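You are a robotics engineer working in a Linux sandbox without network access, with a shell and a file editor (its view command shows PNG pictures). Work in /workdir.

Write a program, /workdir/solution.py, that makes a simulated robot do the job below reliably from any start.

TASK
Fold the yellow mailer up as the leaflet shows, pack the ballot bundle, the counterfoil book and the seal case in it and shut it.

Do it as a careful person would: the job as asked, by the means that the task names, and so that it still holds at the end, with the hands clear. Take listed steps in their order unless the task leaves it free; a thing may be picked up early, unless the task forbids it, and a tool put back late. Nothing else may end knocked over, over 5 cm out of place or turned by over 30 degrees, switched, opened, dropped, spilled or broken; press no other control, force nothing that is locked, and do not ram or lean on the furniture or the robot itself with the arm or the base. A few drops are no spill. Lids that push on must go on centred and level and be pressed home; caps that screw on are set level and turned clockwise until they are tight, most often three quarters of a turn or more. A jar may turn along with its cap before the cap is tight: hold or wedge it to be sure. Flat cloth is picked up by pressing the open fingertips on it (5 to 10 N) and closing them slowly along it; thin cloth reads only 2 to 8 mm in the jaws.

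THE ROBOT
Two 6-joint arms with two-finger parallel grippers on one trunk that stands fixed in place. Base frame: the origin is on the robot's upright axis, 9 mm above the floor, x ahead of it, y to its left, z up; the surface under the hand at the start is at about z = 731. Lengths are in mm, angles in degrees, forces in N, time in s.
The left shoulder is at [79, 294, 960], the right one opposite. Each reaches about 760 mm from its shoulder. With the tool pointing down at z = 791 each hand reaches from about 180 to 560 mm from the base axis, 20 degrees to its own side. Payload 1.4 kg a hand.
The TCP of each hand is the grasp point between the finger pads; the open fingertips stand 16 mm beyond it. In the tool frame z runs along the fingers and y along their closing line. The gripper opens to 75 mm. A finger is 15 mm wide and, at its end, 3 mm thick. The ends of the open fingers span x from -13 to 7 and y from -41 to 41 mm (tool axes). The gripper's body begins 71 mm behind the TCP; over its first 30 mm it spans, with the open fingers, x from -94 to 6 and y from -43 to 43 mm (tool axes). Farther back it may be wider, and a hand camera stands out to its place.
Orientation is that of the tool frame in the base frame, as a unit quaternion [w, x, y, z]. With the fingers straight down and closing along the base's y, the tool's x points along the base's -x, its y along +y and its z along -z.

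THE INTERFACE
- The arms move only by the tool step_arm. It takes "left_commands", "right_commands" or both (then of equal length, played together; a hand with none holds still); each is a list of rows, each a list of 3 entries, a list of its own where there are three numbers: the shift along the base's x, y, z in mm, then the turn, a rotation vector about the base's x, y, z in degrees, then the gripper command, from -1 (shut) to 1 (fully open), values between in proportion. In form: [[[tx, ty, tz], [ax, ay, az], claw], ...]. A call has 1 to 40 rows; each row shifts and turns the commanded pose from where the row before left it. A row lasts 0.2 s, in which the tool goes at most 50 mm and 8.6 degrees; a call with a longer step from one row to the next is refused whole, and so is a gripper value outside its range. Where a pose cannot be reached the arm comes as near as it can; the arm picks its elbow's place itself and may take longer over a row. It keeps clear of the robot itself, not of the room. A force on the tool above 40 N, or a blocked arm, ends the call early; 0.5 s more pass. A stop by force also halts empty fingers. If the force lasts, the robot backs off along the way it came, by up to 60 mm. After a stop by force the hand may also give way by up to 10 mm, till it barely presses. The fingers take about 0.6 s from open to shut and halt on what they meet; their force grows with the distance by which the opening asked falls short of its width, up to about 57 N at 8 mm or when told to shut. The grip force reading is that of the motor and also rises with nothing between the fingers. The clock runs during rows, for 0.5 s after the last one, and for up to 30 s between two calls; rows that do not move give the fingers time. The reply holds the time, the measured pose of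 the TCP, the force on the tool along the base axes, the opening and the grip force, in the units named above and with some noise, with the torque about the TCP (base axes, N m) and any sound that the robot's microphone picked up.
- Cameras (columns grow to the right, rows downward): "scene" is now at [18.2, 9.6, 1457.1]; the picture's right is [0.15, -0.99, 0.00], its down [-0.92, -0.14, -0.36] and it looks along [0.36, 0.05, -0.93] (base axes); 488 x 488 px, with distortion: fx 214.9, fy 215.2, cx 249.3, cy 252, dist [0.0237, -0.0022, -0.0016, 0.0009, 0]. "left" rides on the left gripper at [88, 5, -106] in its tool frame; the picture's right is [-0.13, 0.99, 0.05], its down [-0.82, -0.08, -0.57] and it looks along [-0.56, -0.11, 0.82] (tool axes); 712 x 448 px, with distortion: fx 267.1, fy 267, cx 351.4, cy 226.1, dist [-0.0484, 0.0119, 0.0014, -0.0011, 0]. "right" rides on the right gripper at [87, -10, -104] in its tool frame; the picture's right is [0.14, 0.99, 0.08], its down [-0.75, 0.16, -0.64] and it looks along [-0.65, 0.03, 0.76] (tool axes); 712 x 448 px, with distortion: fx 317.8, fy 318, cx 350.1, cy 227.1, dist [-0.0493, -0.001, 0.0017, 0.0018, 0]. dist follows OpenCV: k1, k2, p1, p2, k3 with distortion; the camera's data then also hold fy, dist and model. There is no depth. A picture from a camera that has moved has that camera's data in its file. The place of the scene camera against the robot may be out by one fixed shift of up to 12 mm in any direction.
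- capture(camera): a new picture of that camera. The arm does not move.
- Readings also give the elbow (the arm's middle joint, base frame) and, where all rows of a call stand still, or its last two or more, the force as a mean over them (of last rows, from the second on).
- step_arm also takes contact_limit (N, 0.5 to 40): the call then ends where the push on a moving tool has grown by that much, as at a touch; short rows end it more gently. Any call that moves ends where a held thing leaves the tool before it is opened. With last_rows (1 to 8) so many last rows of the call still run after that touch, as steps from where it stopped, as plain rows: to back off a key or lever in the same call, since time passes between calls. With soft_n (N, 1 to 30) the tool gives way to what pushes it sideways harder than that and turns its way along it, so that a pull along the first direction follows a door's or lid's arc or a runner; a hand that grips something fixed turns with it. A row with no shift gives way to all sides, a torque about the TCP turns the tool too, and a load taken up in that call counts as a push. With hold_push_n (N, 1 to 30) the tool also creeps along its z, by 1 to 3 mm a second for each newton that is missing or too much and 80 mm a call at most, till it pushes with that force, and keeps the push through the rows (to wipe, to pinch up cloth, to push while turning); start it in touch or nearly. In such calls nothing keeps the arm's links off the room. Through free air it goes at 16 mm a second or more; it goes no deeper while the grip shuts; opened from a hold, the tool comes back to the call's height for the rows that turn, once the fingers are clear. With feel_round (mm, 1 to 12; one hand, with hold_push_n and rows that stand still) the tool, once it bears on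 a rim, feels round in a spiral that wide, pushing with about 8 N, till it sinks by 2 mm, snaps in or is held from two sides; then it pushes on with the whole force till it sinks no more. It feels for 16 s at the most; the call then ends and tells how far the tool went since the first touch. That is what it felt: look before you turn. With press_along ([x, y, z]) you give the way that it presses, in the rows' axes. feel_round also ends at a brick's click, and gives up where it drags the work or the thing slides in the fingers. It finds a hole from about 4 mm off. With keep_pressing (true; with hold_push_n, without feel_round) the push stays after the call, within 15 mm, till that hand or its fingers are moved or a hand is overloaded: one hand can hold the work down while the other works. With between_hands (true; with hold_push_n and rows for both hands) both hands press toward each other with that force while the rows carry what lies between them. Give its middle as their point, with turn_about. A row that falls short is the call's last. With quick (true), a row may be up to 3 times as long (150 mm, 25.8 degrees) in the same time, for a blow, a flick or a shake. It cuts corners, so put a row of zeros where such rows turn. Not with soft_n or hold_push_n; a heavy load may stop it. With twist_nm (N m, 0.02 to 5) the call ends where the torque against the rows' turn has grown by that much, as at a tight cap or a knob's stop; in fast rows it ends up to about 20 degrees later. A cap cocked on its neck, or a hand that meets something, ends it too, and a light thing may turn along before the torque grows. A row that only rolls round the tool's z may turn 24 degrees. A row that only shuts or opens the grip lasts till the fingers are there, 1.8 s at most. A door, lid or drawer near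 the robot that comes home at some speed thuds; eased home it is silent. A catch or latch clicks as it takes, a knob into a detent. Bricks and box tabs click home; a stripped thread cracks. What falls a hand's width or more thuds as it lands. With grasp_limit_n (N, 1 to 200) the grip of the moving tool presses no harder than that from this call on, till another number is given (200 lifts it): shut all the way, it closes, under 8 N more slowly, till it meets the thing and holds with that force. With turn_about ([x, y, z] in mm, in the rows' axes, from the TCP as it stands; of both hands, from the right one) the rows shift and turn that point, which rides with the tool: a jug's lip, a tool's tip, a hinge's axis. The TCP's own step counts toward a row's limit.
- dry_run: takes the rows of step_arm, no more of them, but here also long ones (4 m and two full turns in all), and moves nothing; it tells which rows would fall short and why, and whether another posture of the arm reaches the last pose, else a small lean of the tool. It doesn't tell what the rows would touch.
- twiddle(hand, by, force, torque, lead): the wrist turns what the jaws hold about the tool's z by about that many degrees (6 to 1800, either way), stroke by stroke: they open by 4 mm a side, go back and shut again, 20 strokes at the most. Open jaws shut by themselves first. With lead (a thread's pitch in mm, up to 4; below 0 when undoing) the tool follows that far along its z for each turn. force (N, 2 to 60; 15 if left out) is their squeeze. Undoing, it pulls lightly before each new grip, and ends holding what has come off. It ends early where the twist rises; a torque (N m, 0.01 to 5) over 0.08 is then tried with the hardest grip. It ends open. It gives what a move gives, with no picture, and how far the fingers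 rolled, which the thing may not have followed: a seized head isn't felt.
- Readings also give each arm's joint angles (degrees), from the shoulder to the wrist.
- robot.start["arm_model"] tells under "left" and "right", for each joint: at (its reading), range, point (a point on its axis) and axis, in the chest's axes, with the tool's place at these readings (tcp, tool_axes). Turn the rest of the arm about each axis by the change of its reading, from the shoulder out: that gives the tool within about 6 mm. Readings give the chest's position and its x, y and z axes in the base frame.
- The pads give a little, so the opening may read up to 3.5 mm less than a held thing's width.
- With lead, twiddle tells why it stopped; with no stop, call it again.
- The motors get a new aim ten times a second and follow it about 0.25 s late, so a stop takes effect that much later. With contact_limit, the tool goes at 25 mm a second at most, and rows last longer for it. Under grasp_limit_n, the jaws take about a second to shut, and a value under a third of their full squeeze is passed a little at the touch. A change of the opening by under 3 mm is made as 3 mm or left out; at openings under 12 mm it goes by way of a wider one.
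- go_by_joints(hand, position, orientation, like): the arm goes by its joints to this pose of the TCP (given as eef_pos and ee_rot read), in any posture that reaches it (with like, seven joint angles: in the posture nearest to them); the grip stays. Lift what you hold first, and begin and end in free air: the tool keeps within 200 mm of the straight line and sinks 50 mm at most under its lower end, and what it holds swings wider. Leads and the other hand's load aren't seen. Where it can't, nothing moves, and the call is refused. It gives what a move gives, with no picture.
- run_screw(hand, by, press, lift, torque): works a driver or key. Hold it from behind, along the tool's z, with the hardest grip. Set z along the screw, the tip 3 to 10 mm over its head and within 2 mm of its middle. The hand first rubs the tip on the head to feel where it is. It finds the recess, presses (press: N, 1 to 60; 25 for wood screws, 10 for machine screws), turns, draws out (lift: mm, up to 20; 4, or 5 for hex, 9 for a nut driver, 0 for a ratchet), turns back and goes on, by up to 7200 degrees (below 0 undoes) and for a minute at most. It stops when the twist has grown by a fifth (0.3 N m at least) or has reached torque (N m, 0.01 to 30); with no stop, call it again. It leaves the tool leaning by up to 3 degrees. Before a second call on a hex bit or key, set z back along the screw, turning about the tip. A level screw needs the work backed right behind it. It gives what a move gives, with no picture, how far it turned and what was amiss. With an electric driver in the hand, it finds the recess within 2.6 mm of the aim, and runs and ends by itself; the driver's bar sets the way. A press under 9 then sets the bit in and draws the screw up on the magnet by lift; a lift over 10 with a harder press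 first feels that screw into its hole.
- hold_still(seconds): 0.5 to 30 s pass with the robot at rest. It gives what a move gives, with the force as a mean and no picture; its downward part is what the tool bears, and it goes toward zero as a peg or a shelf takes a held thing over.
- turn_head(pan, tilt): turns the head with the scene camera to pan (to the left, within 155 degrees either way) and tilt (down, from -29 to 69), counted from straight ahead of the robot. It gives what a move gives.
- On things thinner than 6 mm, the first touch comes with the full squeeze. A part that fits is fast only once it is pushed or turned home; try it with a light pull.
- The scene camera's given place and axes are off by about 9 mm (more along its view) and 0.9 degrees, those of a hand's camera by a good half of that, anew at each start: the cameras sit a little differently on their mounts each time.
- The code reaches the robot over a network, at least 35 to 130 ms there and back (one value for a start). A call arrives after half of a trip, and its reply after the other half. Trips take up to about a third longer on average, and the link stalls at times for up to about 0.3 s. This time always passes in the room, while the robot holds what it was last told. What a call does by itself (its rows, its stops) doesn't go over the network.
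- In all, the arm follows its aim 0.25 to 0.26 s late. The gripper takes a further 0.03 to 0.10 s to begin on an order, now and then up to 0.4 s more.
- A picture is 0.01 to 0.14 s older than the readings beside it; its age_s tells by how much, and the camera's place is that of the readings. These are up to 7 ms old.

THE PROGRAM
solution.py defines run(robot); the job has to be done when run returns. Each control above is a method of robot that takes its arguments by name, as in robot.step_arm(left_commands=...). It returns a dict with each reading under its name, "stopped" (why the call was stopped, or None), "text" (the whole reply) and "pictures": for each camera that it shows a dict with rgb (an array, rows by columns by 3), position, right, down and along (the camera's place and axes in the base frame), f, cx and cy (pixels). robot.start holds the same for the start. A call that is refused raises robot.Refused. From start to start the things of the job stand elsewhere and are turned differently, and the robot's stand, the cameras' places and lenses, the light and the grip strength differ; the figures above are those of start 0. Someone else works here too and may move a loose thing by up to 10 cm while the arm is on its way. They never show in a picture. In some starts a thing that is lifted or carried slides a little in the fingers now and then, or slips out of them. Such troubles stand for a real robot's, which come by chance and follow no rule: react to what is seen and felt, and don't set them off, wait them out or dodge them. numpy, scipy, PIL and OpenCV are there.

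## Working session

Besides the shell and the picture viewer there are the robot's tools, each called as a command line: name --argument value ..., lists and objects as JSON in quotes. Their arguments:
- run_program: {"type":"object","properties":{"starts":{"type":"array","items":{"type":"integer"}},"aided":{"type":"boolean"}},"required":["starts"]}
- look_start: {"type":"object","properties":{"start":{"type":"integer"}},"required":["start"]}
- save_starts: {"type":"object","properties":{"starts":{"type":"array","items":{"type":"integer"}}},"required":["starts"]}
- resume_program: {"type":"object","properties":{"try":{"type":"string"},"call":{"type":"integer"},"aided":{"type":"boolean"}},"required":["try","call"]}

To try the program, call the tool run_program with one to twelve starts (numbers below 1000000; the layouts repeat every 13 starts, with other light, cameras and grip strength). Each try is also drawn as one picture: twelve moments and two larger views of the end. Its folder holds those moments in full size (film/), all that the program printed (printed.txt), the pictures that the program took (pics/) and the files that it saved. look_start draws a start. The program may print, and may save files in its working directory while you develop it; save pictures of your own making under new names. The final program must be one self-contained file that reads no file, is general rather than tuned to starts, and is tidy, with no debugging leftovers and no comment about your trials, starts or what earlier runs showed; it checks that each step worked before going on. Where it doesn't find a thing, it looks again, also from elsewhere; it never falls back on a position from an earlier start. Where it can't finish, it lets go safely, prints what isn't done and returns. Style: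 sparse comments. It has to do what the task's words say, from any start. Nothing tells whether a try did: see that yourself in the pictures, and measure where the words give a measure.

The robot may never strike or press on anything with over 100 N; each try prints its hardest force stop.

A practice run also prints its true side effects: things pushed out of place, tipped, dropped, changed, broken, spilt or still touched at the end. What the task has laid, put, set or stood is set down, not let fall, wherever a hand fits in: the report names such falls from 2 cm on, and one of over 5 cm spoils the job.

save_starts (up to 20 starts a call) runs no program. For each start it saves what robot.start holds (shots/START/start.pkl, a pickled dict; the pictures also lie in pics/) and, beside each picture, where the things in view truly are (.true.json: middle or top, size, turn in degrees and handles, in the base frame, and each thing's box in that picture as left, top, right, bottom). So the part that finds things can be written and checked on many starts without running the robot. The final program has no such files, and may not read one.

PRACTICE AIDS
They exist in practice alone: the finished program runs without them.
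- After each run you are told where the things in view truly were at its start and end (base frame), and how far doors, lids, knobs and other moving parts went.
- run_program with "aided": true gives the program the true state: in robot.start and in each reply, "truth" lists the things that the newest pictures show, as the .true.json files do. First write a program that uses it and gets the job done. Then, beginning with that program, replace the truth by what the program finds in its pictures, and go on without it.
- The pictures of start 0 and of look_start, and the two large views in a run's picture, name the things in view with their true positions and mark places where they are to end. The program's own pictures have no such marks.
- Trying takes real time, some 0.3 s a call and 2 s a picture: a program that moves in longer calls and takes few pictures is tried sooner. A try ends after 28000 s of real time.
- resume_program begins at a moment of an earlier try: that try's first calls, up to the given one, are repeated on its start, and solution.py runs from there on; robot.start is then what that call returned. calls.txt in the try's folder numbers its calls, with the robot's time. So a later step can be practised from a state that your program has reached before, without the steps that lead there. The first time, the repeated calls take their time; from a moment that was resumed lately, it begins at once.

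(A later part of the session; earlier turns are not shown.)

View /workdir/tmp/a.png

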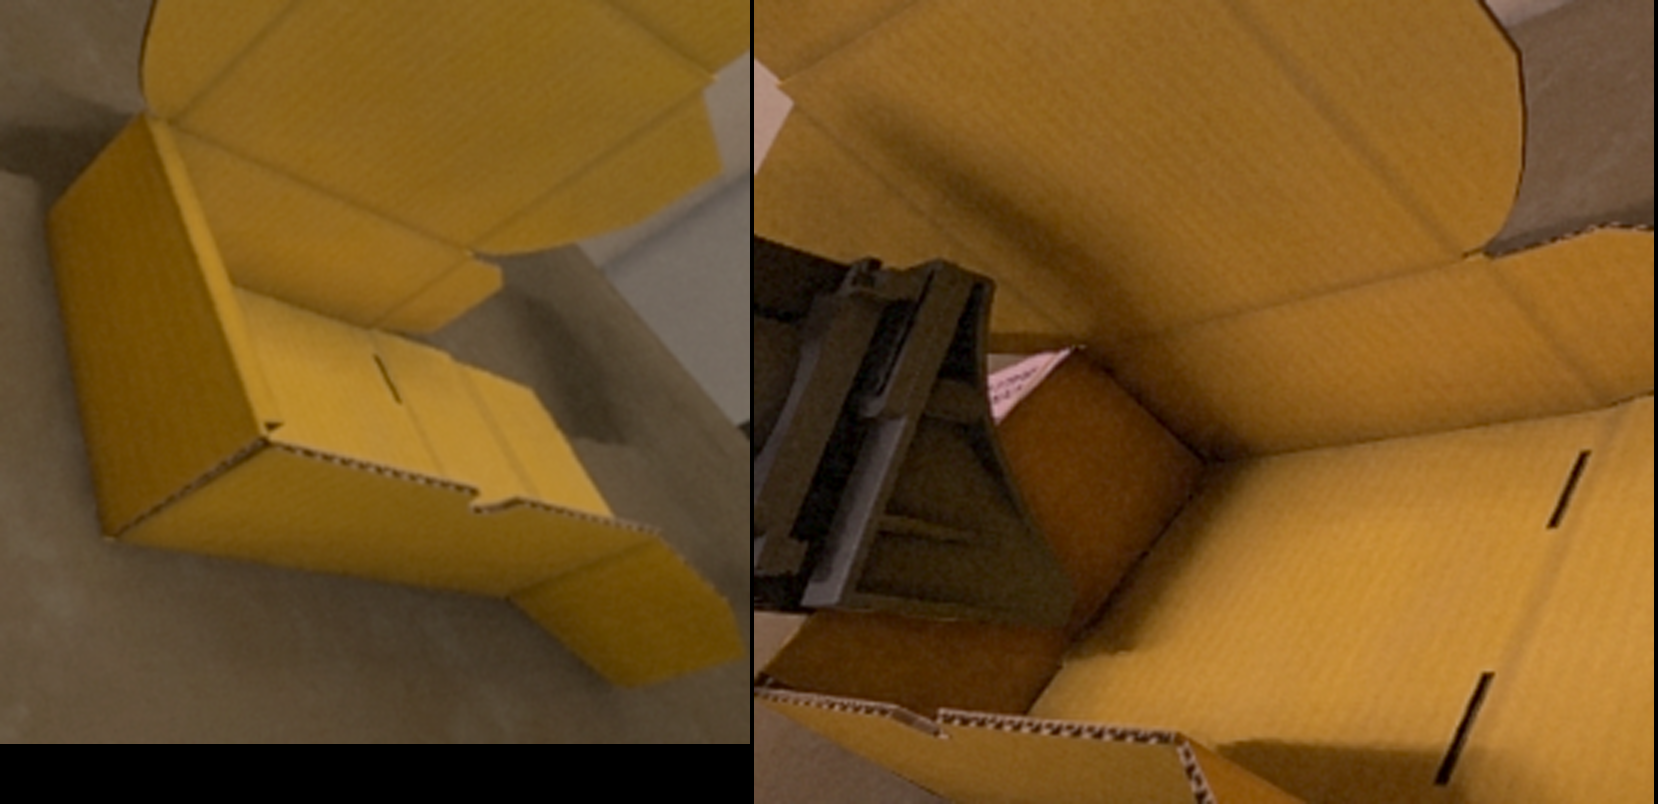

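```bash
cd /workdir && ls && cat mk.sh && cat src/dev0.py
```

```text
__pycache__
crop.py
exp
fake.py
last.sh
mk.sh
pics
runs
sheet.py
shots
solution.py
src
start0
tmp
#!/bin/bash
cat src/kin.py src/card.py src/dev0.py "$@" > solution.py && python3 -m py_compile solution.py
import pickle, time, builtins
np.set_printoptions(precision=1, suppress=True, linewidth=200)
_out = []
def say(*a): _out.append(" ".join(str(vec(*x.values())) if isinstance(x, dict) else f'{x:.1f}' if isinstance(x, float) else str(x) for x in a))

def reading(reply, h):
    w, x, y, z = reply[h + "_ee_rot"]
    return pose(reply[h + "_eef_pos"], Rotation.from_quat([x, y, z, w]).as_matrix())

LAG = vec(0.25, 0.9, 0.55, 0.3, 0.37, 0.35)
TIP = vec(-1, 0, 15.5)

GAIN = vec(80, 80, 80, 10, 10, 10)

class Aim:
    """Pose of the point between the fingertips, the opening, and the force to put on what they touch."""
    def __init__(self, T, grip=0.0, force=(0, 0, 0)):
        self.T, self.grip, self.force = T, grip, np.asarray(force, float)
    def within(self, F):
        return Aim(F @ self.T, self.grip, F[:3, :3] @ self.force)
    def mirrored(self, side):
        return Aim(mirrored(self.T, side), self.grip, self.force * [1, side, 1])
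    def but(self, shift=(0, 0, 0), grip=None, force=(0, 0, 0)):
        return Aim(pose(shift) @ self.T, self.grip if grip is None else grip, force)
    def toward(self, o, s):
        return Aim(blend(self.T, o.T, s), self.grip + s * (o.grip - self.grip), self.force + s * (o.force - self.force))

def tool(tip, z, x, grip=0.0, finger=0, force=(0, 0, 0)):
    z = unit(z); x = unit(x - np.dot(x, z) * z)
    R = np.array([x, np.cross(z, x), z]).T
    return Aim(pose(np.asarray(tip, float) - R[:, 1] * finger * grip / 2, R), grip, force)

class Halt(Exception): pass

class Bot:
    def __init__(self, robot):
        self.robot = robot
        self.last = robot.start
        self.off = {"left": vec(0.34, 0.48, 0.13, -0.7, 1.58, 0.8), "right": vec(-0.33, 1.4, -1.73, 1.8, 1.74, 1.8)}
        self.cmd = {h: reading(robot.start, h) for h in SIDE}
        self.aim = {h: Aim(self.at(h), min(75, robot.start[h + '_opening'])) for h in SIDE}
        self.dir = {h: np.zeros(6) for h in SIDE}
        self.grip = {h: float(np.clip(robot.start[h + "_opening"], 0, 75)) for h in SIDE}
        self.log = [dict(call="start", reply=robot.start, tag="", last=robot.start)]
        self.tag = ""
        self.t0 = time.time()
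        self.B = np.eye(4)
        self.fold = {k: 0.0 for k in PANELS}
        self.busy = ()
    def call(self, name, **kw):
        r = getattr(self.robot, name)(**kw)
        if "left_eef_pos" in r: self.last = r
        self.log.append(dict(call=name, kw=kw, reply=r, tag=self.tag, last=self.last, wall=time.time() - self.t0))
        return r
    def save(self):
        pickle.dump(self.log, open("log.pkl", "wb"))
        open("out.txt", "w").write("\n".join(_out) + "\n")
    def at(self, h): return forward(inverse(reading(self.last, h), SIDE[h])[0] + self.off[h], SIDE[h]) @ pose(TIP)
    def cap(self, c): return self.call("capture", camera=c)["pictures"][c]
    def here(self, h): return self.aim[h].within(inv(self.B))
    def move(self, left=None, right=None, mm=30, deg=6, rest=0, world=False, **kw):
        F = np.eye(4) if world else self.B
        paths = {h: [A.within(F) for A in (p if isinstance(p, list) else [p])] or [self.aim[h]] for h, p in (("left", left), ("right", right)) if p is not None}
        cur = {h: self.aim[h] for h in paths}
        steps = {h: [cur[h]] for h in paths}
        for i in range(max(map(len, paths.values()))):
            goal = {h: p[min(i, len(p) - 1)] for h, p in paths.items()}
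            n = max(max(np.linalg.norm(goal[h].T[:3, 3] - cur[h].T[:3, 3]) / mm, np.linalg.norm(rotvec(goal[h].T[:3, :3] @ cur[h].T[:3, :3].T)) / deg,
                        np.linalg.norm(goal[h].force - cur[h].force) / 2, abs(goal[h].grip - cur[h].grip) / 25) for h in paths)
            n = max(1, int(np.ceil(n)))
            for h in paths:
                steps[h] += [cur[h].toward(goal[h], (k + 1) / n) for k in range(n)]
            cur = goal
        cmds, load = {}, {}
        for h in paths:
            steps[h] += [cur[h]] * rest
            iks = [inverse(A.T @ pose(-TIP), SIDE[h]) for A in steps[h]]
            w = min(iks, key=lambda k: k[1])
            if w[1] < 1: say("!! reach", len(self.log), h, w[0], int(w[1]))
            if 'FAKE' in globals(): FAKE(self, h, steps[h])
            cmds[h], load[h] = [self.cmd[h]], [np.linalg.norm(self.cmd[h][:3, 3] - self.last[h + '_eef_pos'])]
            for (q0, _), (q1, _), A in zip(iks, iks[1:], steps[h][1:]):
                J = jacobian(q1, SIDE[h], A.T[:3, 3])
                give = J.T @ A.force / 1000 / GAIN
                give = np.degrees(give) / max(1, np.linalg.norm(J @ give) / 80)
                load[h].append(np.linalg.norm(J @ np.radians(give)))
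                self.dir[h] = np.clip(self.dir[h] + (q1 - q0) / 0.25, -1, 1)
                cmds[h].append(forward(q1 - self.off[h] + LAG * self.dir[h] + give, SIDE[h]))
        total = len(steps[h]) - 1
        b = 0
        while b < total:
            a, b = b, b + 1
            while b < min(a + 40, total) and all(load[h][b + 1] < max(42, load[h][a] + 20) for h in paths): b += 1
            rows = {h + "_commands": [[(B[:3, 3] - A[:3, 3]).tolist(), rotvec(B[:3, :3] @ A[:3, :3].T).tolist(), S.grip / 37.5 - 1] for A, B, S in zip(cmds[h][a:b], cmds[h][a + 1:b + 1], steps[h][a + 1:b + 1])] for h in paths}
            r = self.call("step_arm", **rows, quick=True, **kw)
            extra = [l for l in r["text"].split("\n") if not l.startswith(("t:", "left_", "right_", "chest", "head pan", "left joints allow", "right joints allow", "stops so"))]
            if extra or r["stopped"]: say("  >>", len(self.log) - 1, self.tag, extra)
            if r["stopped"] and "left the tool" in r["text"]:
                b = a + int(r["text"].split("stopped in row ")[1].split()[0]) - 1
                for h in paths: cmds[h][b] = reading(r, h)
                continue
            if r["stopped"] or "out of reach" in r["text"]:
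                for h in paths: self.cmd[h] = reading(r, h); self.aim[h] = Aim(self.at(h), steps[h][b].grip)
                self.log[-1]["cmd"] = dict(self.cmd)
                raise Halt()
            for h in paths: self.cmd[h] = cmds[h][b]; self.aim[h] = steps[h][b]
            self.log[-1].update(cmd=dict(self.cmd), aim={h: A.T for h, A in self.aim.items()}, at={h: self.at(h) for h in SIDE}, B=self.B)
        return r
    def tip(self, h): return (inv(self.B) @ self.at(h))[:3, 3]
    def err(self, h): return self.tip(h) - self.here(h).T[:3, 3]
    def st(self, h):
        return f"{h[0]}{self.tip(h)} e{self.err(h)} F{(self.B[:3, :3].T @ self.last[h + '_ft_force']).round().astype(int)}"
    def truth(self):
        return {t["name"].replace("yellow mailer ", ""): t for t in self.log[-1]["reply"].get("truth", [])}
    def show(self, hs="", label=""):
        T = self.truth(); m = T.get("yellow mailer")
        box = f"box{apply(inv(self.B), m['centre']).round().astype(int)} y{wrap(m['yaw'] + 90 - atan(self.B[1, 0], self.B[0, 0])):.0f} t{m['tilt']}" if m else ""
        say(len(self.log) - 1, label, *[self.st(h) for h in SIDE if h[0] in hs], box, " ".join(("".join(w[0] for w in n.split()) if n != "lid" else n) + f"={t['now']:.0f}" for n, t in sorted(T.items()) if abs(t.get("now", 0)) > 0.5))

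def run(robot):
    b = Bot(robot)
    try:
        main(b)
    except Halt:
        b.cap('left'); b.cap('right'); b.cap('scene'); b.show('lr', 'HALT')
    finally:
        say("wall", round(time.time() - b.t0))
        b.save()

def locate(b):
    m = b.truth().get("yellow mailer")
    if m: b.B = pose([*m["centre"][:2], b.B[2, 3]], rz(m["yaw"] + 90))

def both(b, As, **k): return b.move(left=As, right=[A.mirrored(-1) for A in As], **k)

def slide(b, goal):
    P = lambda z, f=0: tool([0, 150, z], [0, -0.1, -1], [-1, 0, 0], force=[0, 0, -f])
    both(b, [P(60), P(10)]); both(b, [P(0, 5)], mm=4)
    push = {h: np.r_[unit((apply(goal, [0, 150 * s, 0]) - apply(b.B, [0, 150 * s, 0]))[:2]) * 4, -5] for h, s in SIDE.items()}
    b.B = goal
    b.move(**{h: P(0).mirrored(s).but(force=push[h]) for h, s in SIDE.items()}, mm=6, deg=2)
    both(b, [P(1), P(60)], mm=15); b.show('lr', 'slid'); locate(b)

def stages(b, todo):
    import glob
    first = 0
    if b.robot.start["t"] > 0:
        for f in sorted(glob.glob("/workdir/runs/*/marks.pkl"))[::-1]:
            hit = [m for m in pickle.load(open(f, "rb")) if abs(m["t"] - b.robot.start["t"]) < 0.3]
            if hit: break
        m = hit[0]; first = m["next"]
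        b.fold = m.get("fold", b.fold); b.cmd, b.dir, b.B = m["cmd"], m["dir"], m["B"]; b.aim = {h: Aim(*a) for h, a in m["aim"].items()}
        b.log += [b.log[0]] * m["call"]
    marks = []
    for i, f in list(enumerate(todo))[first:]:
        say("--", i); f()
        b.call("hold_still", seconds=0.5)
        marks.append(dict(t=b.last["t"], next=i + 1, fold=dict(b.fold), cmd=dict(b.cmd), dir=dict(b.dir), B=b.B, aim={h: (a.T, a.grip, a.force) for h, a in b.aim.items()}, call=len(b.log) - 1))
        if "FAKE" not in globals(): pickle.dump(marks, open("marks.pkl", "wb"))
        b.show("", f"== mark t={b.last['t']:.0f}")

def go(b, hs, As, **k):
    As = As if isinstance(As, list) else [As]
    return b.move(**{h: [A.mirrored(s) for A in As] for h, s in SIDE.items() if h[0] in hs}, **k)

def angle(b, name):
    return b.truth().get(name, {}).get("now")

def need(b, name, lo, hi):
    a = angle(b, name)
    if a is not None and not lo <= a <= hi: say("FAILED", name, a); raise Halt()

def peel(b, h, u, hinge, length, top, lean, push, lift=3, follow=1.0):
    """Lift a flat flap by its edge."""
    H = "left" if h == "l" else "right"
    e = hinge + length
    for down in (1.5, 1, 2.5):
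        z0 = 0
        at = lambda v, z, f=(0, 0, 0), a=0: aim([u, v, z + z0], 12 - a * follow, lean + a * follow * .6, 0, 20, 1, f)
        go(b, h, [at(e + 14, 40), at(e + 11, 8)]); go(b, h, at(e + 10, -7), mm=4); b.show(h)
        z0 = -7 + b.err(H)[2]
        b.aim[H] = b.aim[H].but([0, 0, z0 + 7])
        go(b, h, [at(e + 10, 0, [0, 0, -down]), at(e, 0, [0, -down - 1, -down]), at(e, 0, [0, -push - down / 2, -down])], mm=4); b.show(h, z0)
        arc = lambda a: at(hinge + length * cos(a), length * sin(a), rx(a) @ [0, -push * np.interp(a, [25, 60], [1, .7]), lift * min(a / 40, 1)], a)
        go(b, h, [arc(0), arc(0), arc(top / 3)], mm=4); b.show(h)
        if b.err(H)[1] * SIDE[H] > -11: break
        locate(b)
    else: raise Halt()
    for a in np.linspace(top / 2, top, 3): go(b, h, arc(a), mm=4); b.show(h, "peeled")
    go(b, h, [arc(top).but(), arc(top).but([0, 30, 5])], mm=8)

def aim(tip, tilt=0, lean=0, spin=0, grip=0.0, finger=0, force=(0, 0, 0)):
    R = rx(-tilt) @ ry(-lean) @ rz(spin) @ DOWN
    return Aim(pose(np.asarray(tip, float) - R[:, 1] * finger * grip / 2, R), grip, force)


def braced(b, h, As, gain=1.0, **k):
    H, O = ("left", "right")[::1 if h == "l" else -1]
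    As = [A.mirrored(SIDE[H]) for A in As]
    S = b.here(O)
    return b.move(**{H: As, O: [S.but(force=[*-gain * A.force[:2], S.force[2]]) for A in As]}, **k)
```

```bash
cd /workdir && cat exp/f6.py && cat exp/p1.py
```

```text
def anchor(b,h,u,v,z=(0.1,-0.4,-1),x=(-0.3,1,0),f=12):
    H=lambda zz,f=0:tool([u,v,zz],z,x,force=[0,0,-f])
    go(b,h,[H(70),H(10)]);go(b,h,H(1,f),mm=5)
def leave(b,h,*ds):
    H=[n for n in SIDE if n[0]==h][0];A=b.here(H).mirrored(SIDE[H])
    go(b,h,[A.but()]+[A.but(d) for d in ds],mm=20)
def page(w,v=106,r=150,f=(0,0),hinge=66.5,lag=0):
    er,n=vec(cos(w),0,sin(w)),vec(-sin(w),0,cos(w))
    p=vec(hinge,v,0)+(r+66.5-hinge)*er-n*lag
    el=np.interp(p[2],[5,55],[33,8]) if w<60 else np.interp(w,[60,90,165],[8,15,45]);az=np.interp(w,[0,30,90,165],[20,15,12,-10])
    return tool(p,[cos(el)*sin(az),-cos(el)*cos(az),-sin(el)],[-1,0,0],force=f[0]*n-f[1]*er)
def s1(b):
    locate(b);anchor(b,'r',175,20,(0.4,-0.3,-1),(-1,0.5,0),9);peel(b,'l',210,96.7,64,55,14,6,3,0);locate(b);b.show();need(b,'left lid wing',12,90);leave(b,'r',[0,0,60])
HOME=aim([-30,250,130],30,15)
def along(x,*rows):
    rows=np.array(rows,float);return [np.interp(x,rows[:,0],c) for c in rows.T[1:]]
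def shift(b,x,y=0,yaw=0):
    go(b,'lr',HOME);locate(b)
    P = lambda z, f=0: aim([-5, 195, z], 15,10, force=[0, 0, -f])
    goal=pose([x,y,b.B[2,3]],rz(yaw))
    both(b, [P(80), P(10)]); both(b, [P(0, 6)], mm=4)
    push = {h: np.r_[goal[:2,:2].T@unit((apply(goal, [0, 190 * s, 0]) - apply(b.B, [0, 190 * s, 0]))[:2]) * 4, -6] for h, s in SIDE.items()}
    b.B = goal
    b.move(**{h: P(0).mirrored(s).but(force=push[h]) for h, s in SIDE.items()}, mm=6, deg=2)
    both(b, [P(1), P(80),HOME], mm=15); b.show('', 'slid'); locate(b)
def hold(b,h,u=0,v=42,o=(14,25,0),f=15):
    H=lambda z,f=0:aim([u,v,z],*o,force=[0,0,-f])
    go(b,h,[H(115).but([-30,100,0]),H(105).but([-20,0,0]),H(10)]);go(b,h,H(1,f),mm=5)
def unhold(b,h):
    leave(b,h,[-20,0,105],[-30,100,115]);go(b,h,HOME)
def s2(b):
    anchor(b,'r',-85,10)
    go(b,'l',[page(1,180).but([0,0,20]),page(1,175),page(1)],mm=8);b.show('l')
    for ws in((4,10),(20,30),(45,60,70)): go(b,'l',[page(w,f=(1,0),hinge=-66.5) for w in ws],mm=15);b.show('l',ws[-1])
    go(b,'l',[page(w,hinge=-66.5) for w in (45,30,15,8,4)]+[page(2),page(2,130),page(2,180),page(2,190).but([0,0,50])],mm=20);b.show('l')
    leave(b,'r',[0,0,80]);b.fold.update({'front':21,'left wing':21})
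def front(b):
    hold(b,'r',75,15,(25,10,-30));locate(b)
    def F(w,f=0):
        er,n=vec(-cos(w),0,sin(w)),vec(sin(w),0,cos(w))
        r,lag,v,tilt,lean,up=along(w,(20,67,13,28,30,29,50),(50,62,9,28,30,33,25),(80,58,2,28,30,35,0),(120,60,2,28,30,35,-40),(150,60,2,28,25,35,-80))
        return aim(vec(-66.5,v,0)+r*er-lag*n,tilt,lean,-90,20,-1,f*vec(cos(up),0,sin(up)))
    b.busy=('front','left front ear','right front ear')
    go(b,'l',[aim([-150,80,80],30,15,-90,20,-1),aim([-150,28,20],30,18,-90,20,-1)]);go(b,'l',[F(20)],mm=8);b.show('l')
    braced(b,'l',[F(35,3),F(50,4)],.8,mm=8);b.show('lr')
    for w in(70,95,115,130): braced(b,'l',[F(w,5)],.8,mm=8);b.show('lr',w)
    need(b,'front wall',120,180)
    for w,f in((140,8),(150,13),(158,17)): braced(b,'l',[F(w,f)],.5,mm=8);b.show('l',w)
    b.call('hold_still',seconds=1.5);b.show('l');b.cap('right')
    braced(b,'l',[F(w) for w in(135,110,85,65)],mm=12)
    b.fold.update({'front':83,'left front ear':-10,'right front ear':-10});b.busy=()
    go(b,'l',[F(65).but([-10,0,60]),HOME]);b.show();need(b,'front wall',65,100)
    unhold(b,'r')
def back(b):
    hold(b,'r',15,5,(20,8,-75),12);locate(b);b.show('r')
    go(b,'l',[page(1,190).but([0,0,50]),page(1,180).but([0,0,10])]);go(b,'l',[page(1,175),page(1)],mm=8);b.show('l')
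    for ws in((10,20,30),(45,60),(75,88)): braced(b,'l',[page(w,f=(2,0)) for w in ws],mm=12);b.show('l',ws[-1])
    braced(b,'l',[page(w) for w in (60,45,30,20)],mm=20);leave(b,'r',[0,0,50],[0,170,60]);b.show('l');need(b,'back wall',22,90)
    b.fold['back']=29
    locate(b);anchor(b,'r',10,190,(0.2,-0.45,-1),(-1,0.3,0),14);locate(b);b.show('r')
    P=lambda w,r,f=(0,0):page(w,65,r,f,lag=4)
    b.busy=('back','lid','left wing','tuck')
    go(b,'l',[page(20,r=200),P(22,200)],mm=15)
    go(b,'l',[P(w,r,(1.5,1.5)) for w,r in((45,200),(60,195),(75,190),(90,175),(105,160),(120,140),(128,120))],mm=12);b.show('l');need(b,'back wall',105,180)
    Q=lambda w,r,f:tool(vec(66.5+r*cos(w)+4*sin(w),50,r*sin(w)-4*cos(w)),[-0.05,-0.6,-1],[-1,0.3,0],force=[-f*.3,0,-f])
    go(b,'l',[Q(132,58,4)],mm=8);b.show('l')
    for w,f in((142,7),(152,12),(158,17)):
        go(b,'l',[Q(w,58,f)],mm=8);b.show('l',w)
    b.cap('right');b.show('l')
    go(b,'l',[Q(140,58,0),Q(125,65,0),P(110,90),P(90,100),P(70,100)],mm=12);b.show('l')
    b.busy=();b.fold.update({'back':82,'left back ear':-8,'right back ear':-8})
    leave(b,'r',[-5,20,25],[-50,60,80]);go(b,'l',[aim([120,130,100],70,20),aim([110,200,100],60,25),HOME]);need(b,'back wall',65,100)
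def ear(b,h,end):
    n={'l':'left','r':'right'}[h]+(' back ear' if end>0 else ' front ear')
    def E(e,f=0,r=45,z=32):
        d,m=vec(-end*sin(e),cos(e),0),vec(-end*cos(e),-sin(e),0)
        o=along(e,(0,50,0,-45),(50,60,5,-25),(90,62,15,-5),(125,58,30,15),(160,52,40,35)) if end>0 else along(e,(50,40,10,80),(100,40,-8,75))
        return aim(vec(end*69,105,z)+r*d-6*m,*o,force=f*m)
    go(b,h,[E(-20,r=110,z=80),E(-28,r=85),E(-32)]);b.busy=(n,)
    braced(b,h,[E(e,1.5) for e in(0,20,40,60,90)],mm=8);b.show(h)
    braced(b,h,[E(e,2.5) for e in(110,130,145,160)],mm=8,rest=5);b.show(h)
    braced(b,h,[E(e) for e in(140,110,80)],mm=12);b.fold[n]=95;b.busy=()
    go(b,h,[E(80).but([0,70,30]),HOME]);b.show();need(b,n,75,120)
def restore(b,h):
    P=lambda w,r,f=(0,0):page(w,65,r,f,lag=4)
    go(b,h,[aim([110,200,100],60,25),page(52,130,100),P(55,100)])
    braced(b,h,[P(75,100,(1,0)),P(93,100,(2,0))],mm=10);b.show(h)
    braced(b,h,[P(75,100),P(65,100)],mm=8);go(b,h,[page(62,130,100),aim([110,200,100],60,25),HOME]);b.show()
def side(b,h):
    o='lr'[h=='l'];N={'l':'left','r':'right'}[h];b.busy=[N+k for k in(' outer',' top',' inner')]+['front']
    R=lambda v,z,tilt,lean,u=-25:aim([u,v,z],tilt,lean)
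    def G(w,r,grip,f=0,up=0):
        return aim([-66.5-r*cos(w),65,r*sin(w)],30,90-w,-90,grip,force=[0,0,-f]).within(about([66.5,0,0],[0,up,0]))
    leave(b,o,[-20,0,95]);w=angle(b,'front wall') or 85
    go(b,o,[G(w,100,40),G(w,45,40)]);go(b,o,G(w,45,0),grasp_limit_n=20,rest=3);b.show(o,b.last['right_opening'])
    go(b,o,[G(88,45,0,-1,a) for a in(6,13)],mm=6);b.show(o)
    go(b,h,[R(285,40,57,10),R(280,4,57,10)]);b.cap(N);go(b,h,[R(235,4,57,10)],mm=8);b.show(h)
    go(b,o,[G(88,45,0),G(88,45,0,8)],mm=6);b.show(o)
def roll(b,h):
    N={'l':'left','r':'right'}[h];b.busy=[N+k for k in(' outer',' top',' inner')];locate(b)
    R=lambda v,z,tilt,lean,f=(0,0),grip=0:aim([-8,v,z],tilt,lean,0,grip,-1,[0,*f])
    A=lambda a:R(108.3+124*cos(a)+3*sin(a),124*sin(a),*along(a,(0,57,10),(25,75,15),(70,75,28),(100,60,28)),vec(-sin(a),cos(a))*1.5,np.interp(a,[50,90],[0,62]))
    braced(b,h,[A(a) for a in(10,25,40,55)],mm=10);b.show(h);braced(b,h,[A(a) for a in(70,85,95)],mm=10);b.show(h);need(b,N+' outer wall',50,120)
    def C(a):
        v,z,tilt,g=along(a,(20,91,124,55,65),(50,68,112,40,66),(75,55,93,27,68),(90,52,79,24,68),(110,55,60,18,61),(135,65,41,10,48),(160,82,28,6,29),(180,99,24,0,11))
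        return R(v,z,tilt,27,vec(-cos(a),-sin(a))*3.5*(a<100)+vec(0,-3)*(a>=100),g)
    braced(b,h,[C(a) for a in(30,50,75)],mm=8);b.show(h)
    braced(b,h,[C(90),C(105)],mm=8);b.show(h)
    o='lr'[h=='l'];O={'l':'left','r':'right'}[o]
    S=b.here(O).mirrored(SIDE[O])
    go(b,o,[S.but(),S.but(grip=40),S.but([0,0,70],40),HOME])
    P=lambda w,r,f=(0,0):page(w,65,r,f,lag=4)
    go(b,o,[aim([90,220,130],60,25),page(62,180,130),P(62,130)])
    go(b,o,[P(75,130,(1,0)),P(91,130,(1.5,0))],mm=10);b.show('lr')
    for As in((122,135),(148,160),(170,180)): go(b,h,[C(a) for a in As],mm=4);b.show(h,b.last[N+'_opening'])
    go(b,h,[C(180).but(grip=0,force=[0,0,-3])],rest=5);b.show(h,b.last[N+'_opening'])
    go(b,o,[P(75,130),P(65,130)],mm=8);go(b,o,[page(62,180,130),aim([90,220,130],60,25),HOME]);b.show()
    go(b,h,[C(180).but(grip=40)],rest=3);b.show(h);b.cap('left');b.cap('right')
    b.fold.update({k:90 for k in b.busy});b.busy=()
    go(b,h,[C(180).but([-30,0,80],40),HOME]);b.show();b.cap('left');b.cap('scene')
def main(b):
    b.B=pose([376.4,-17.4,732.7],rz(-7.6))
    stages(b,[lambda:(slide(b,pose([345,0,732.7],rz(2))),b.cap('scene')),lambda:s1(b),lambda:(s2(b),shift(b,405)),lambda:front(b),lambda:shift(b,360),lambda:back(b),lambda:(shift(b,395),hold(b,'r'),locate(b)),
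      lambda:(ear(b,'l',1),ear(b,'l',-1)),lambda:(restore(b,'l'),side(b,'l')),lambda:roll(b,'l')])
def main(b):
    def pre():
        locate(b)
        A=lambda a,f=0:aim([-8,108.3+124*cos(a)+3*sin(a),124*sin(a)],*along(a,(0,57,10),(25,75,15),(70,75,28),(100,60,28)),force=[0,-f*sin(a),f*cos(a)])
        braced(b,'l',[A(a,1.5) for a in(10,25,40,55)],mm=20)
        braced(b,'l',[A(a) for a in(55,40,25,10)],mm=12);b.show()
        go(b,'l',[A(10).but([0,50,0]),A(10).but([0,50,90]),aim([110,200,130],60,25)])
        P=lambda w,r,f=(0,0):page(w,65,r,f,lag=4)
        go(b,'l',[page(62,130,130),P(62,130)])
        braced(b,'l',[P(75,130,(1,0)),P(91,130,(1.5,0))],mm=10);b.show('l')
        braced(b,'l',[P(75,130),P(65,130)],mm=8);go(b,'l',[page(62,130,130),aim([110,200,130],60,25),A(10).but([0,50,90]),A(10).but([0,50,0]),A(10)]);b.show()
    stages(b,[lambda:0]*9+[pre,lambda:roll(b,'l')])
```

```bash
cd /workdir && cat src/card.py src/kin.py src/cam.py
```

```text
def blank():
    """The mailer's panels: parent, point and axis of the crease, and outline when flat.

    The box frame lies in the middle of the bottom, with x toward the lid and y to the left."""
    def whole(half):
        return half + [(u, -v) for u, v in half[::-1]]

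    panels = {"bottom": (None, None, None, whole([(-66.5, 108.3), (66.5, 108.3)]))}
    for name, parent, u, half in (
            ("front", "bottom", -66.5, [(-128.6, 3), (-132, 8), (-139.1, 10.5), (-139.1, 105), (-66.5, 105)]),
            ("back", "bottom", 66.5, [(66.5, 105), (139.3, 105)]),
            ("lid", "back", 139.3, [(139.3, 96.7), (268.7, 96.7)]),
            ("tuck", "lid", 268.7, [(268.7, 92.5), (318, 92), (330, 85), (335.4, 73)])):
        panels[name] = (parent, vec(u, 0, 0), vec(0, -np.sign(u), 0), whole(half))
    ear = [(69.5, 105), (71, 167), (121.3, 167), (134.7, 142), (137.2, 105)]
    for hand, side in SIDE.items():
        for name, parent, outline in (
                ("front ear", "front", [(-u, v) for u, v in ear[::-1]]),
                ("back ear", "back", ear),
                ("outer", "bottom", [(-67.9, 108.3), (-67.9, 181.3), (67.9, 181.3), (67.9, 108.3)]),
                ("top", hand + " outer", [(-65, 181.3), (-63.8, 188.2), (63.8, 188.2), (65, 181.3)]),
                ("inner", hand + " top", [(-63.8, 188.2), (-60.8, 258.7), (60.8, 258.7), (63.8, 188.2)]),
                ("wing", "lid", [(142, 96.7), (145.2, 113), (154.8, 128), (167.5, 140.5), (181.3, 151),
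                                 (196.5, 160.7), (239.7, 160.7), (262.3, 96.7)])):
            panels[f"{hand} {name}"] = (parent, vec(0, side * outline[0][1], 0), vec(side, 0, 0),
                                        [(u, side * v) for u, v in outline[::side]])
    return {k: (p, at, axis, np.c_[outline, np.zeros(len(outline))]) for k, (p, at, axis, outline) in panels.items()}


PANELS = blank()


def folded(frame, angles):
    """Where each panel is, as the move that takes it there from the flat blank."""
    places = {"bottom": frame}
    for name, (parent, at, axis, _) in PANELS.items():
        if parent:
            places[name] = places[parent] @ about(at, axis * angles[name])
    return places
import numpy as np
import cv2
from scipy.spatial.transform import Rotation
from scipy.optimize import least_squares
from scipy import ndimage

SIDE = {"left": 1, "right": -1}
DOWN = np.diag([-1.0, 1.0, -1.0])
MIRROR = np.diag([1.0, -1.0, 1.0])
LIMITS = np.array([[-148, 173], [-88, 118], [2, 175], [-88, 88], [2, 178], [-118, 118]], float)
Q_REF = np.array([0, 0, 90, 90, 90, 0.0])
JOINT_AT = np.array([[60, 300, 919], [80, 300, 960], [80, 300, 1224],
                     [325, 300, 1284], [325, 300, 1210], [325, 300, 1210]], float)
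JOINT_AXIS = np.array([[0, 0, -1], [0, 1, 0], [0, 1, 0], [0, 1, 0], [1, 0, 0], [0, 0, 1]], float)
TCP_REF = np.array([281, 300, 1043.7])


def vec(*a):
    return np.array(a, float)


def unit(v):
    return np.asarray(v, float) / np.linalg.norm(v)


def rot(v):
    return cv2.Rodrigues(np.radians(np.asarray(v, float)))[0]


def rotvec(R):
    return Rotation.from_matrix(R).as_rotvec(degrees=True)


def rx(a):
    return rot([a, 0, 0])


def ry(a):
    return rot([0, a, 0])


def rz(a):
    return rot([0, 0, a])


def sin(a):
    return np.sin(np.radians(a))


def cos(a):
    return np.cos(np.radians(a))


def atan(y, x):
    return np.degrees(np.arctan2(y, x))


def wrap(a):
    return (a + 180) % 360 - 180


def pose(p=(0, 0, 0), R=None):
    T = np.eye(4)
    T[:3, 3] = p
    if R is not None:
        T[:3, :3] = R
    return T


def inv(T):
    return pose(-T[:3, :3].T @ T[:3, 3], T[:3, :3].T)


def apply(T, pts):
    return np.asarray(pts, float) @ T[:3, :3].T + T[:3, 3]


def about(point, turn):
    R = rot(turn)
    return pose(np.asarray(point, float) - R @ point, R)


def mirrored(T, side=-1):
    M = np.diag([1.0, side, 1.0, 1.0])
    return M @ T @ M


def blend(A, B, s):
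    return pose(A[:3, 3] + s * (B[:3, 3] - A[:3, 3]), rot(s * rotvec(B[:3, :3] @ A[:3, :3].T)) @ A[:3, :3])


def links(q):
    frames, T = [], np.eye(4)
    for at, axis, a in zip(JOINT_AT, JOINT_AXIS, q - Q_REF):
        T = T @ about(at, axis * a)
        frames.append(T)
    return frames


def forward(q, side):
    return mirrored(links(q)[-1] @ pose(TCP_REF, DOWN), side)


def inverse(T, side):
    """Joint angles for a tool pose, and how many degrees they keep from their ends."""
    T = mirrored(T, side)
    w = apply(T, [-44, 0, -166.3]) - [60, 300, 960]
    turn = atan(w[1], w[0])
    M = rz(-turn) @ T[:3, :3] @ DOWN
    pitch, swing, roll = atan(M[0, 2], M[2, 2]), atan(-M[1, 2], np.hypot(M[1, 0], M[1, 1])), atan(M[1, 0], M[1, 1])
    r, z = np.hypot(w[0], w[1]) - 20 + 74 * sin(pitch), w[2] + 74 * cos(pitch)
    fore, span = np.hypot(245, 60), np.hypot(r, z)
    bend = np.degrees(np.arccos(np.clip((span ** 2 - 264 ** 2 - fore ** 2) / (2 * 264 * fore), -1, 1)))
    q2 = atan(r, z) - atan(fore * sin(bend), 264 + fore * cos(bend))
    q3 = bend + atan(60, 245)
    q = vec(-turn, q2, q3, pitch + 180 - q2 - q3, 90 + swing, roll)
    return q, min(np.min(q - LIMITS[:, 0]), np.min(LIMITS[:, 1] - q), 264 + fore - span)


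def jacobian(q, side, point):
    """Millimetres that a point of the hand goes for each radian of each joint."""
    flip = vec(1, side, 1)
    return np.array([np.cross(T[:3, :3] @ axis, point * flip - apply(T, at)) * flip
                     for T, at, axis in zip(links(q), JOINT_AT, JOINT_AXIS)]).T


class View:
    """A picture with its lens and its place."""

    def __init__(self, pic):
        self.rgb = np.ascontiguousarray(pic["rgb"])
        self.f = vec(pic["f"], pic.get("fy", pic["f"]))
        self.c = vec(pic["cx"], pic["cy"])
        self.dist = np.array(pic.get("dist", np.zeros(5)), float)
        u, _, vt = np.linalg.svd(np.array([pic["right"], pic["down"], pic["along"]], float).T)
        self.T = pose(pic["position"], u @ vt)

    def project(self, pts, T=None):
        p = apply(inv(self.T if T is None else T), pts)
        z = np.maximum(p[..., 2], 1.0)
        x, y = p[..., 0] / z, p[..., 1] / z
        r = np.minimum(x * x + y * y, 3.5)
        k1, k2, p1, p2, k3 = self.dist
        return np.stack([x * k + 2 * p1 * x * y + p2 * (r + 2 * x * x),
                         y * k + p1 * (r + 2 * y * y) + 2 * p2 * x * y], -1) * self.f + self.c

    def rays(self, px):
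        K = np.array([[self.f[0], 0, self.c[0]], [0, self.f[1], self.c[1]], [0, 0, 1]])
        n = cv2.undistortPoints(np.asarray(px, float).reshape(-1, 1, 2), K, self.dist).reshape(-1, 2)
        return np.c_[n, np.ones(len(n))] @ self.T[:3, :3].T

    def on_plane(self, px, z):
        d = self.rays(px)
        return self.T[:3, 3] + d * ((z - self.T[2, 3]) / d[:, 2:])
```

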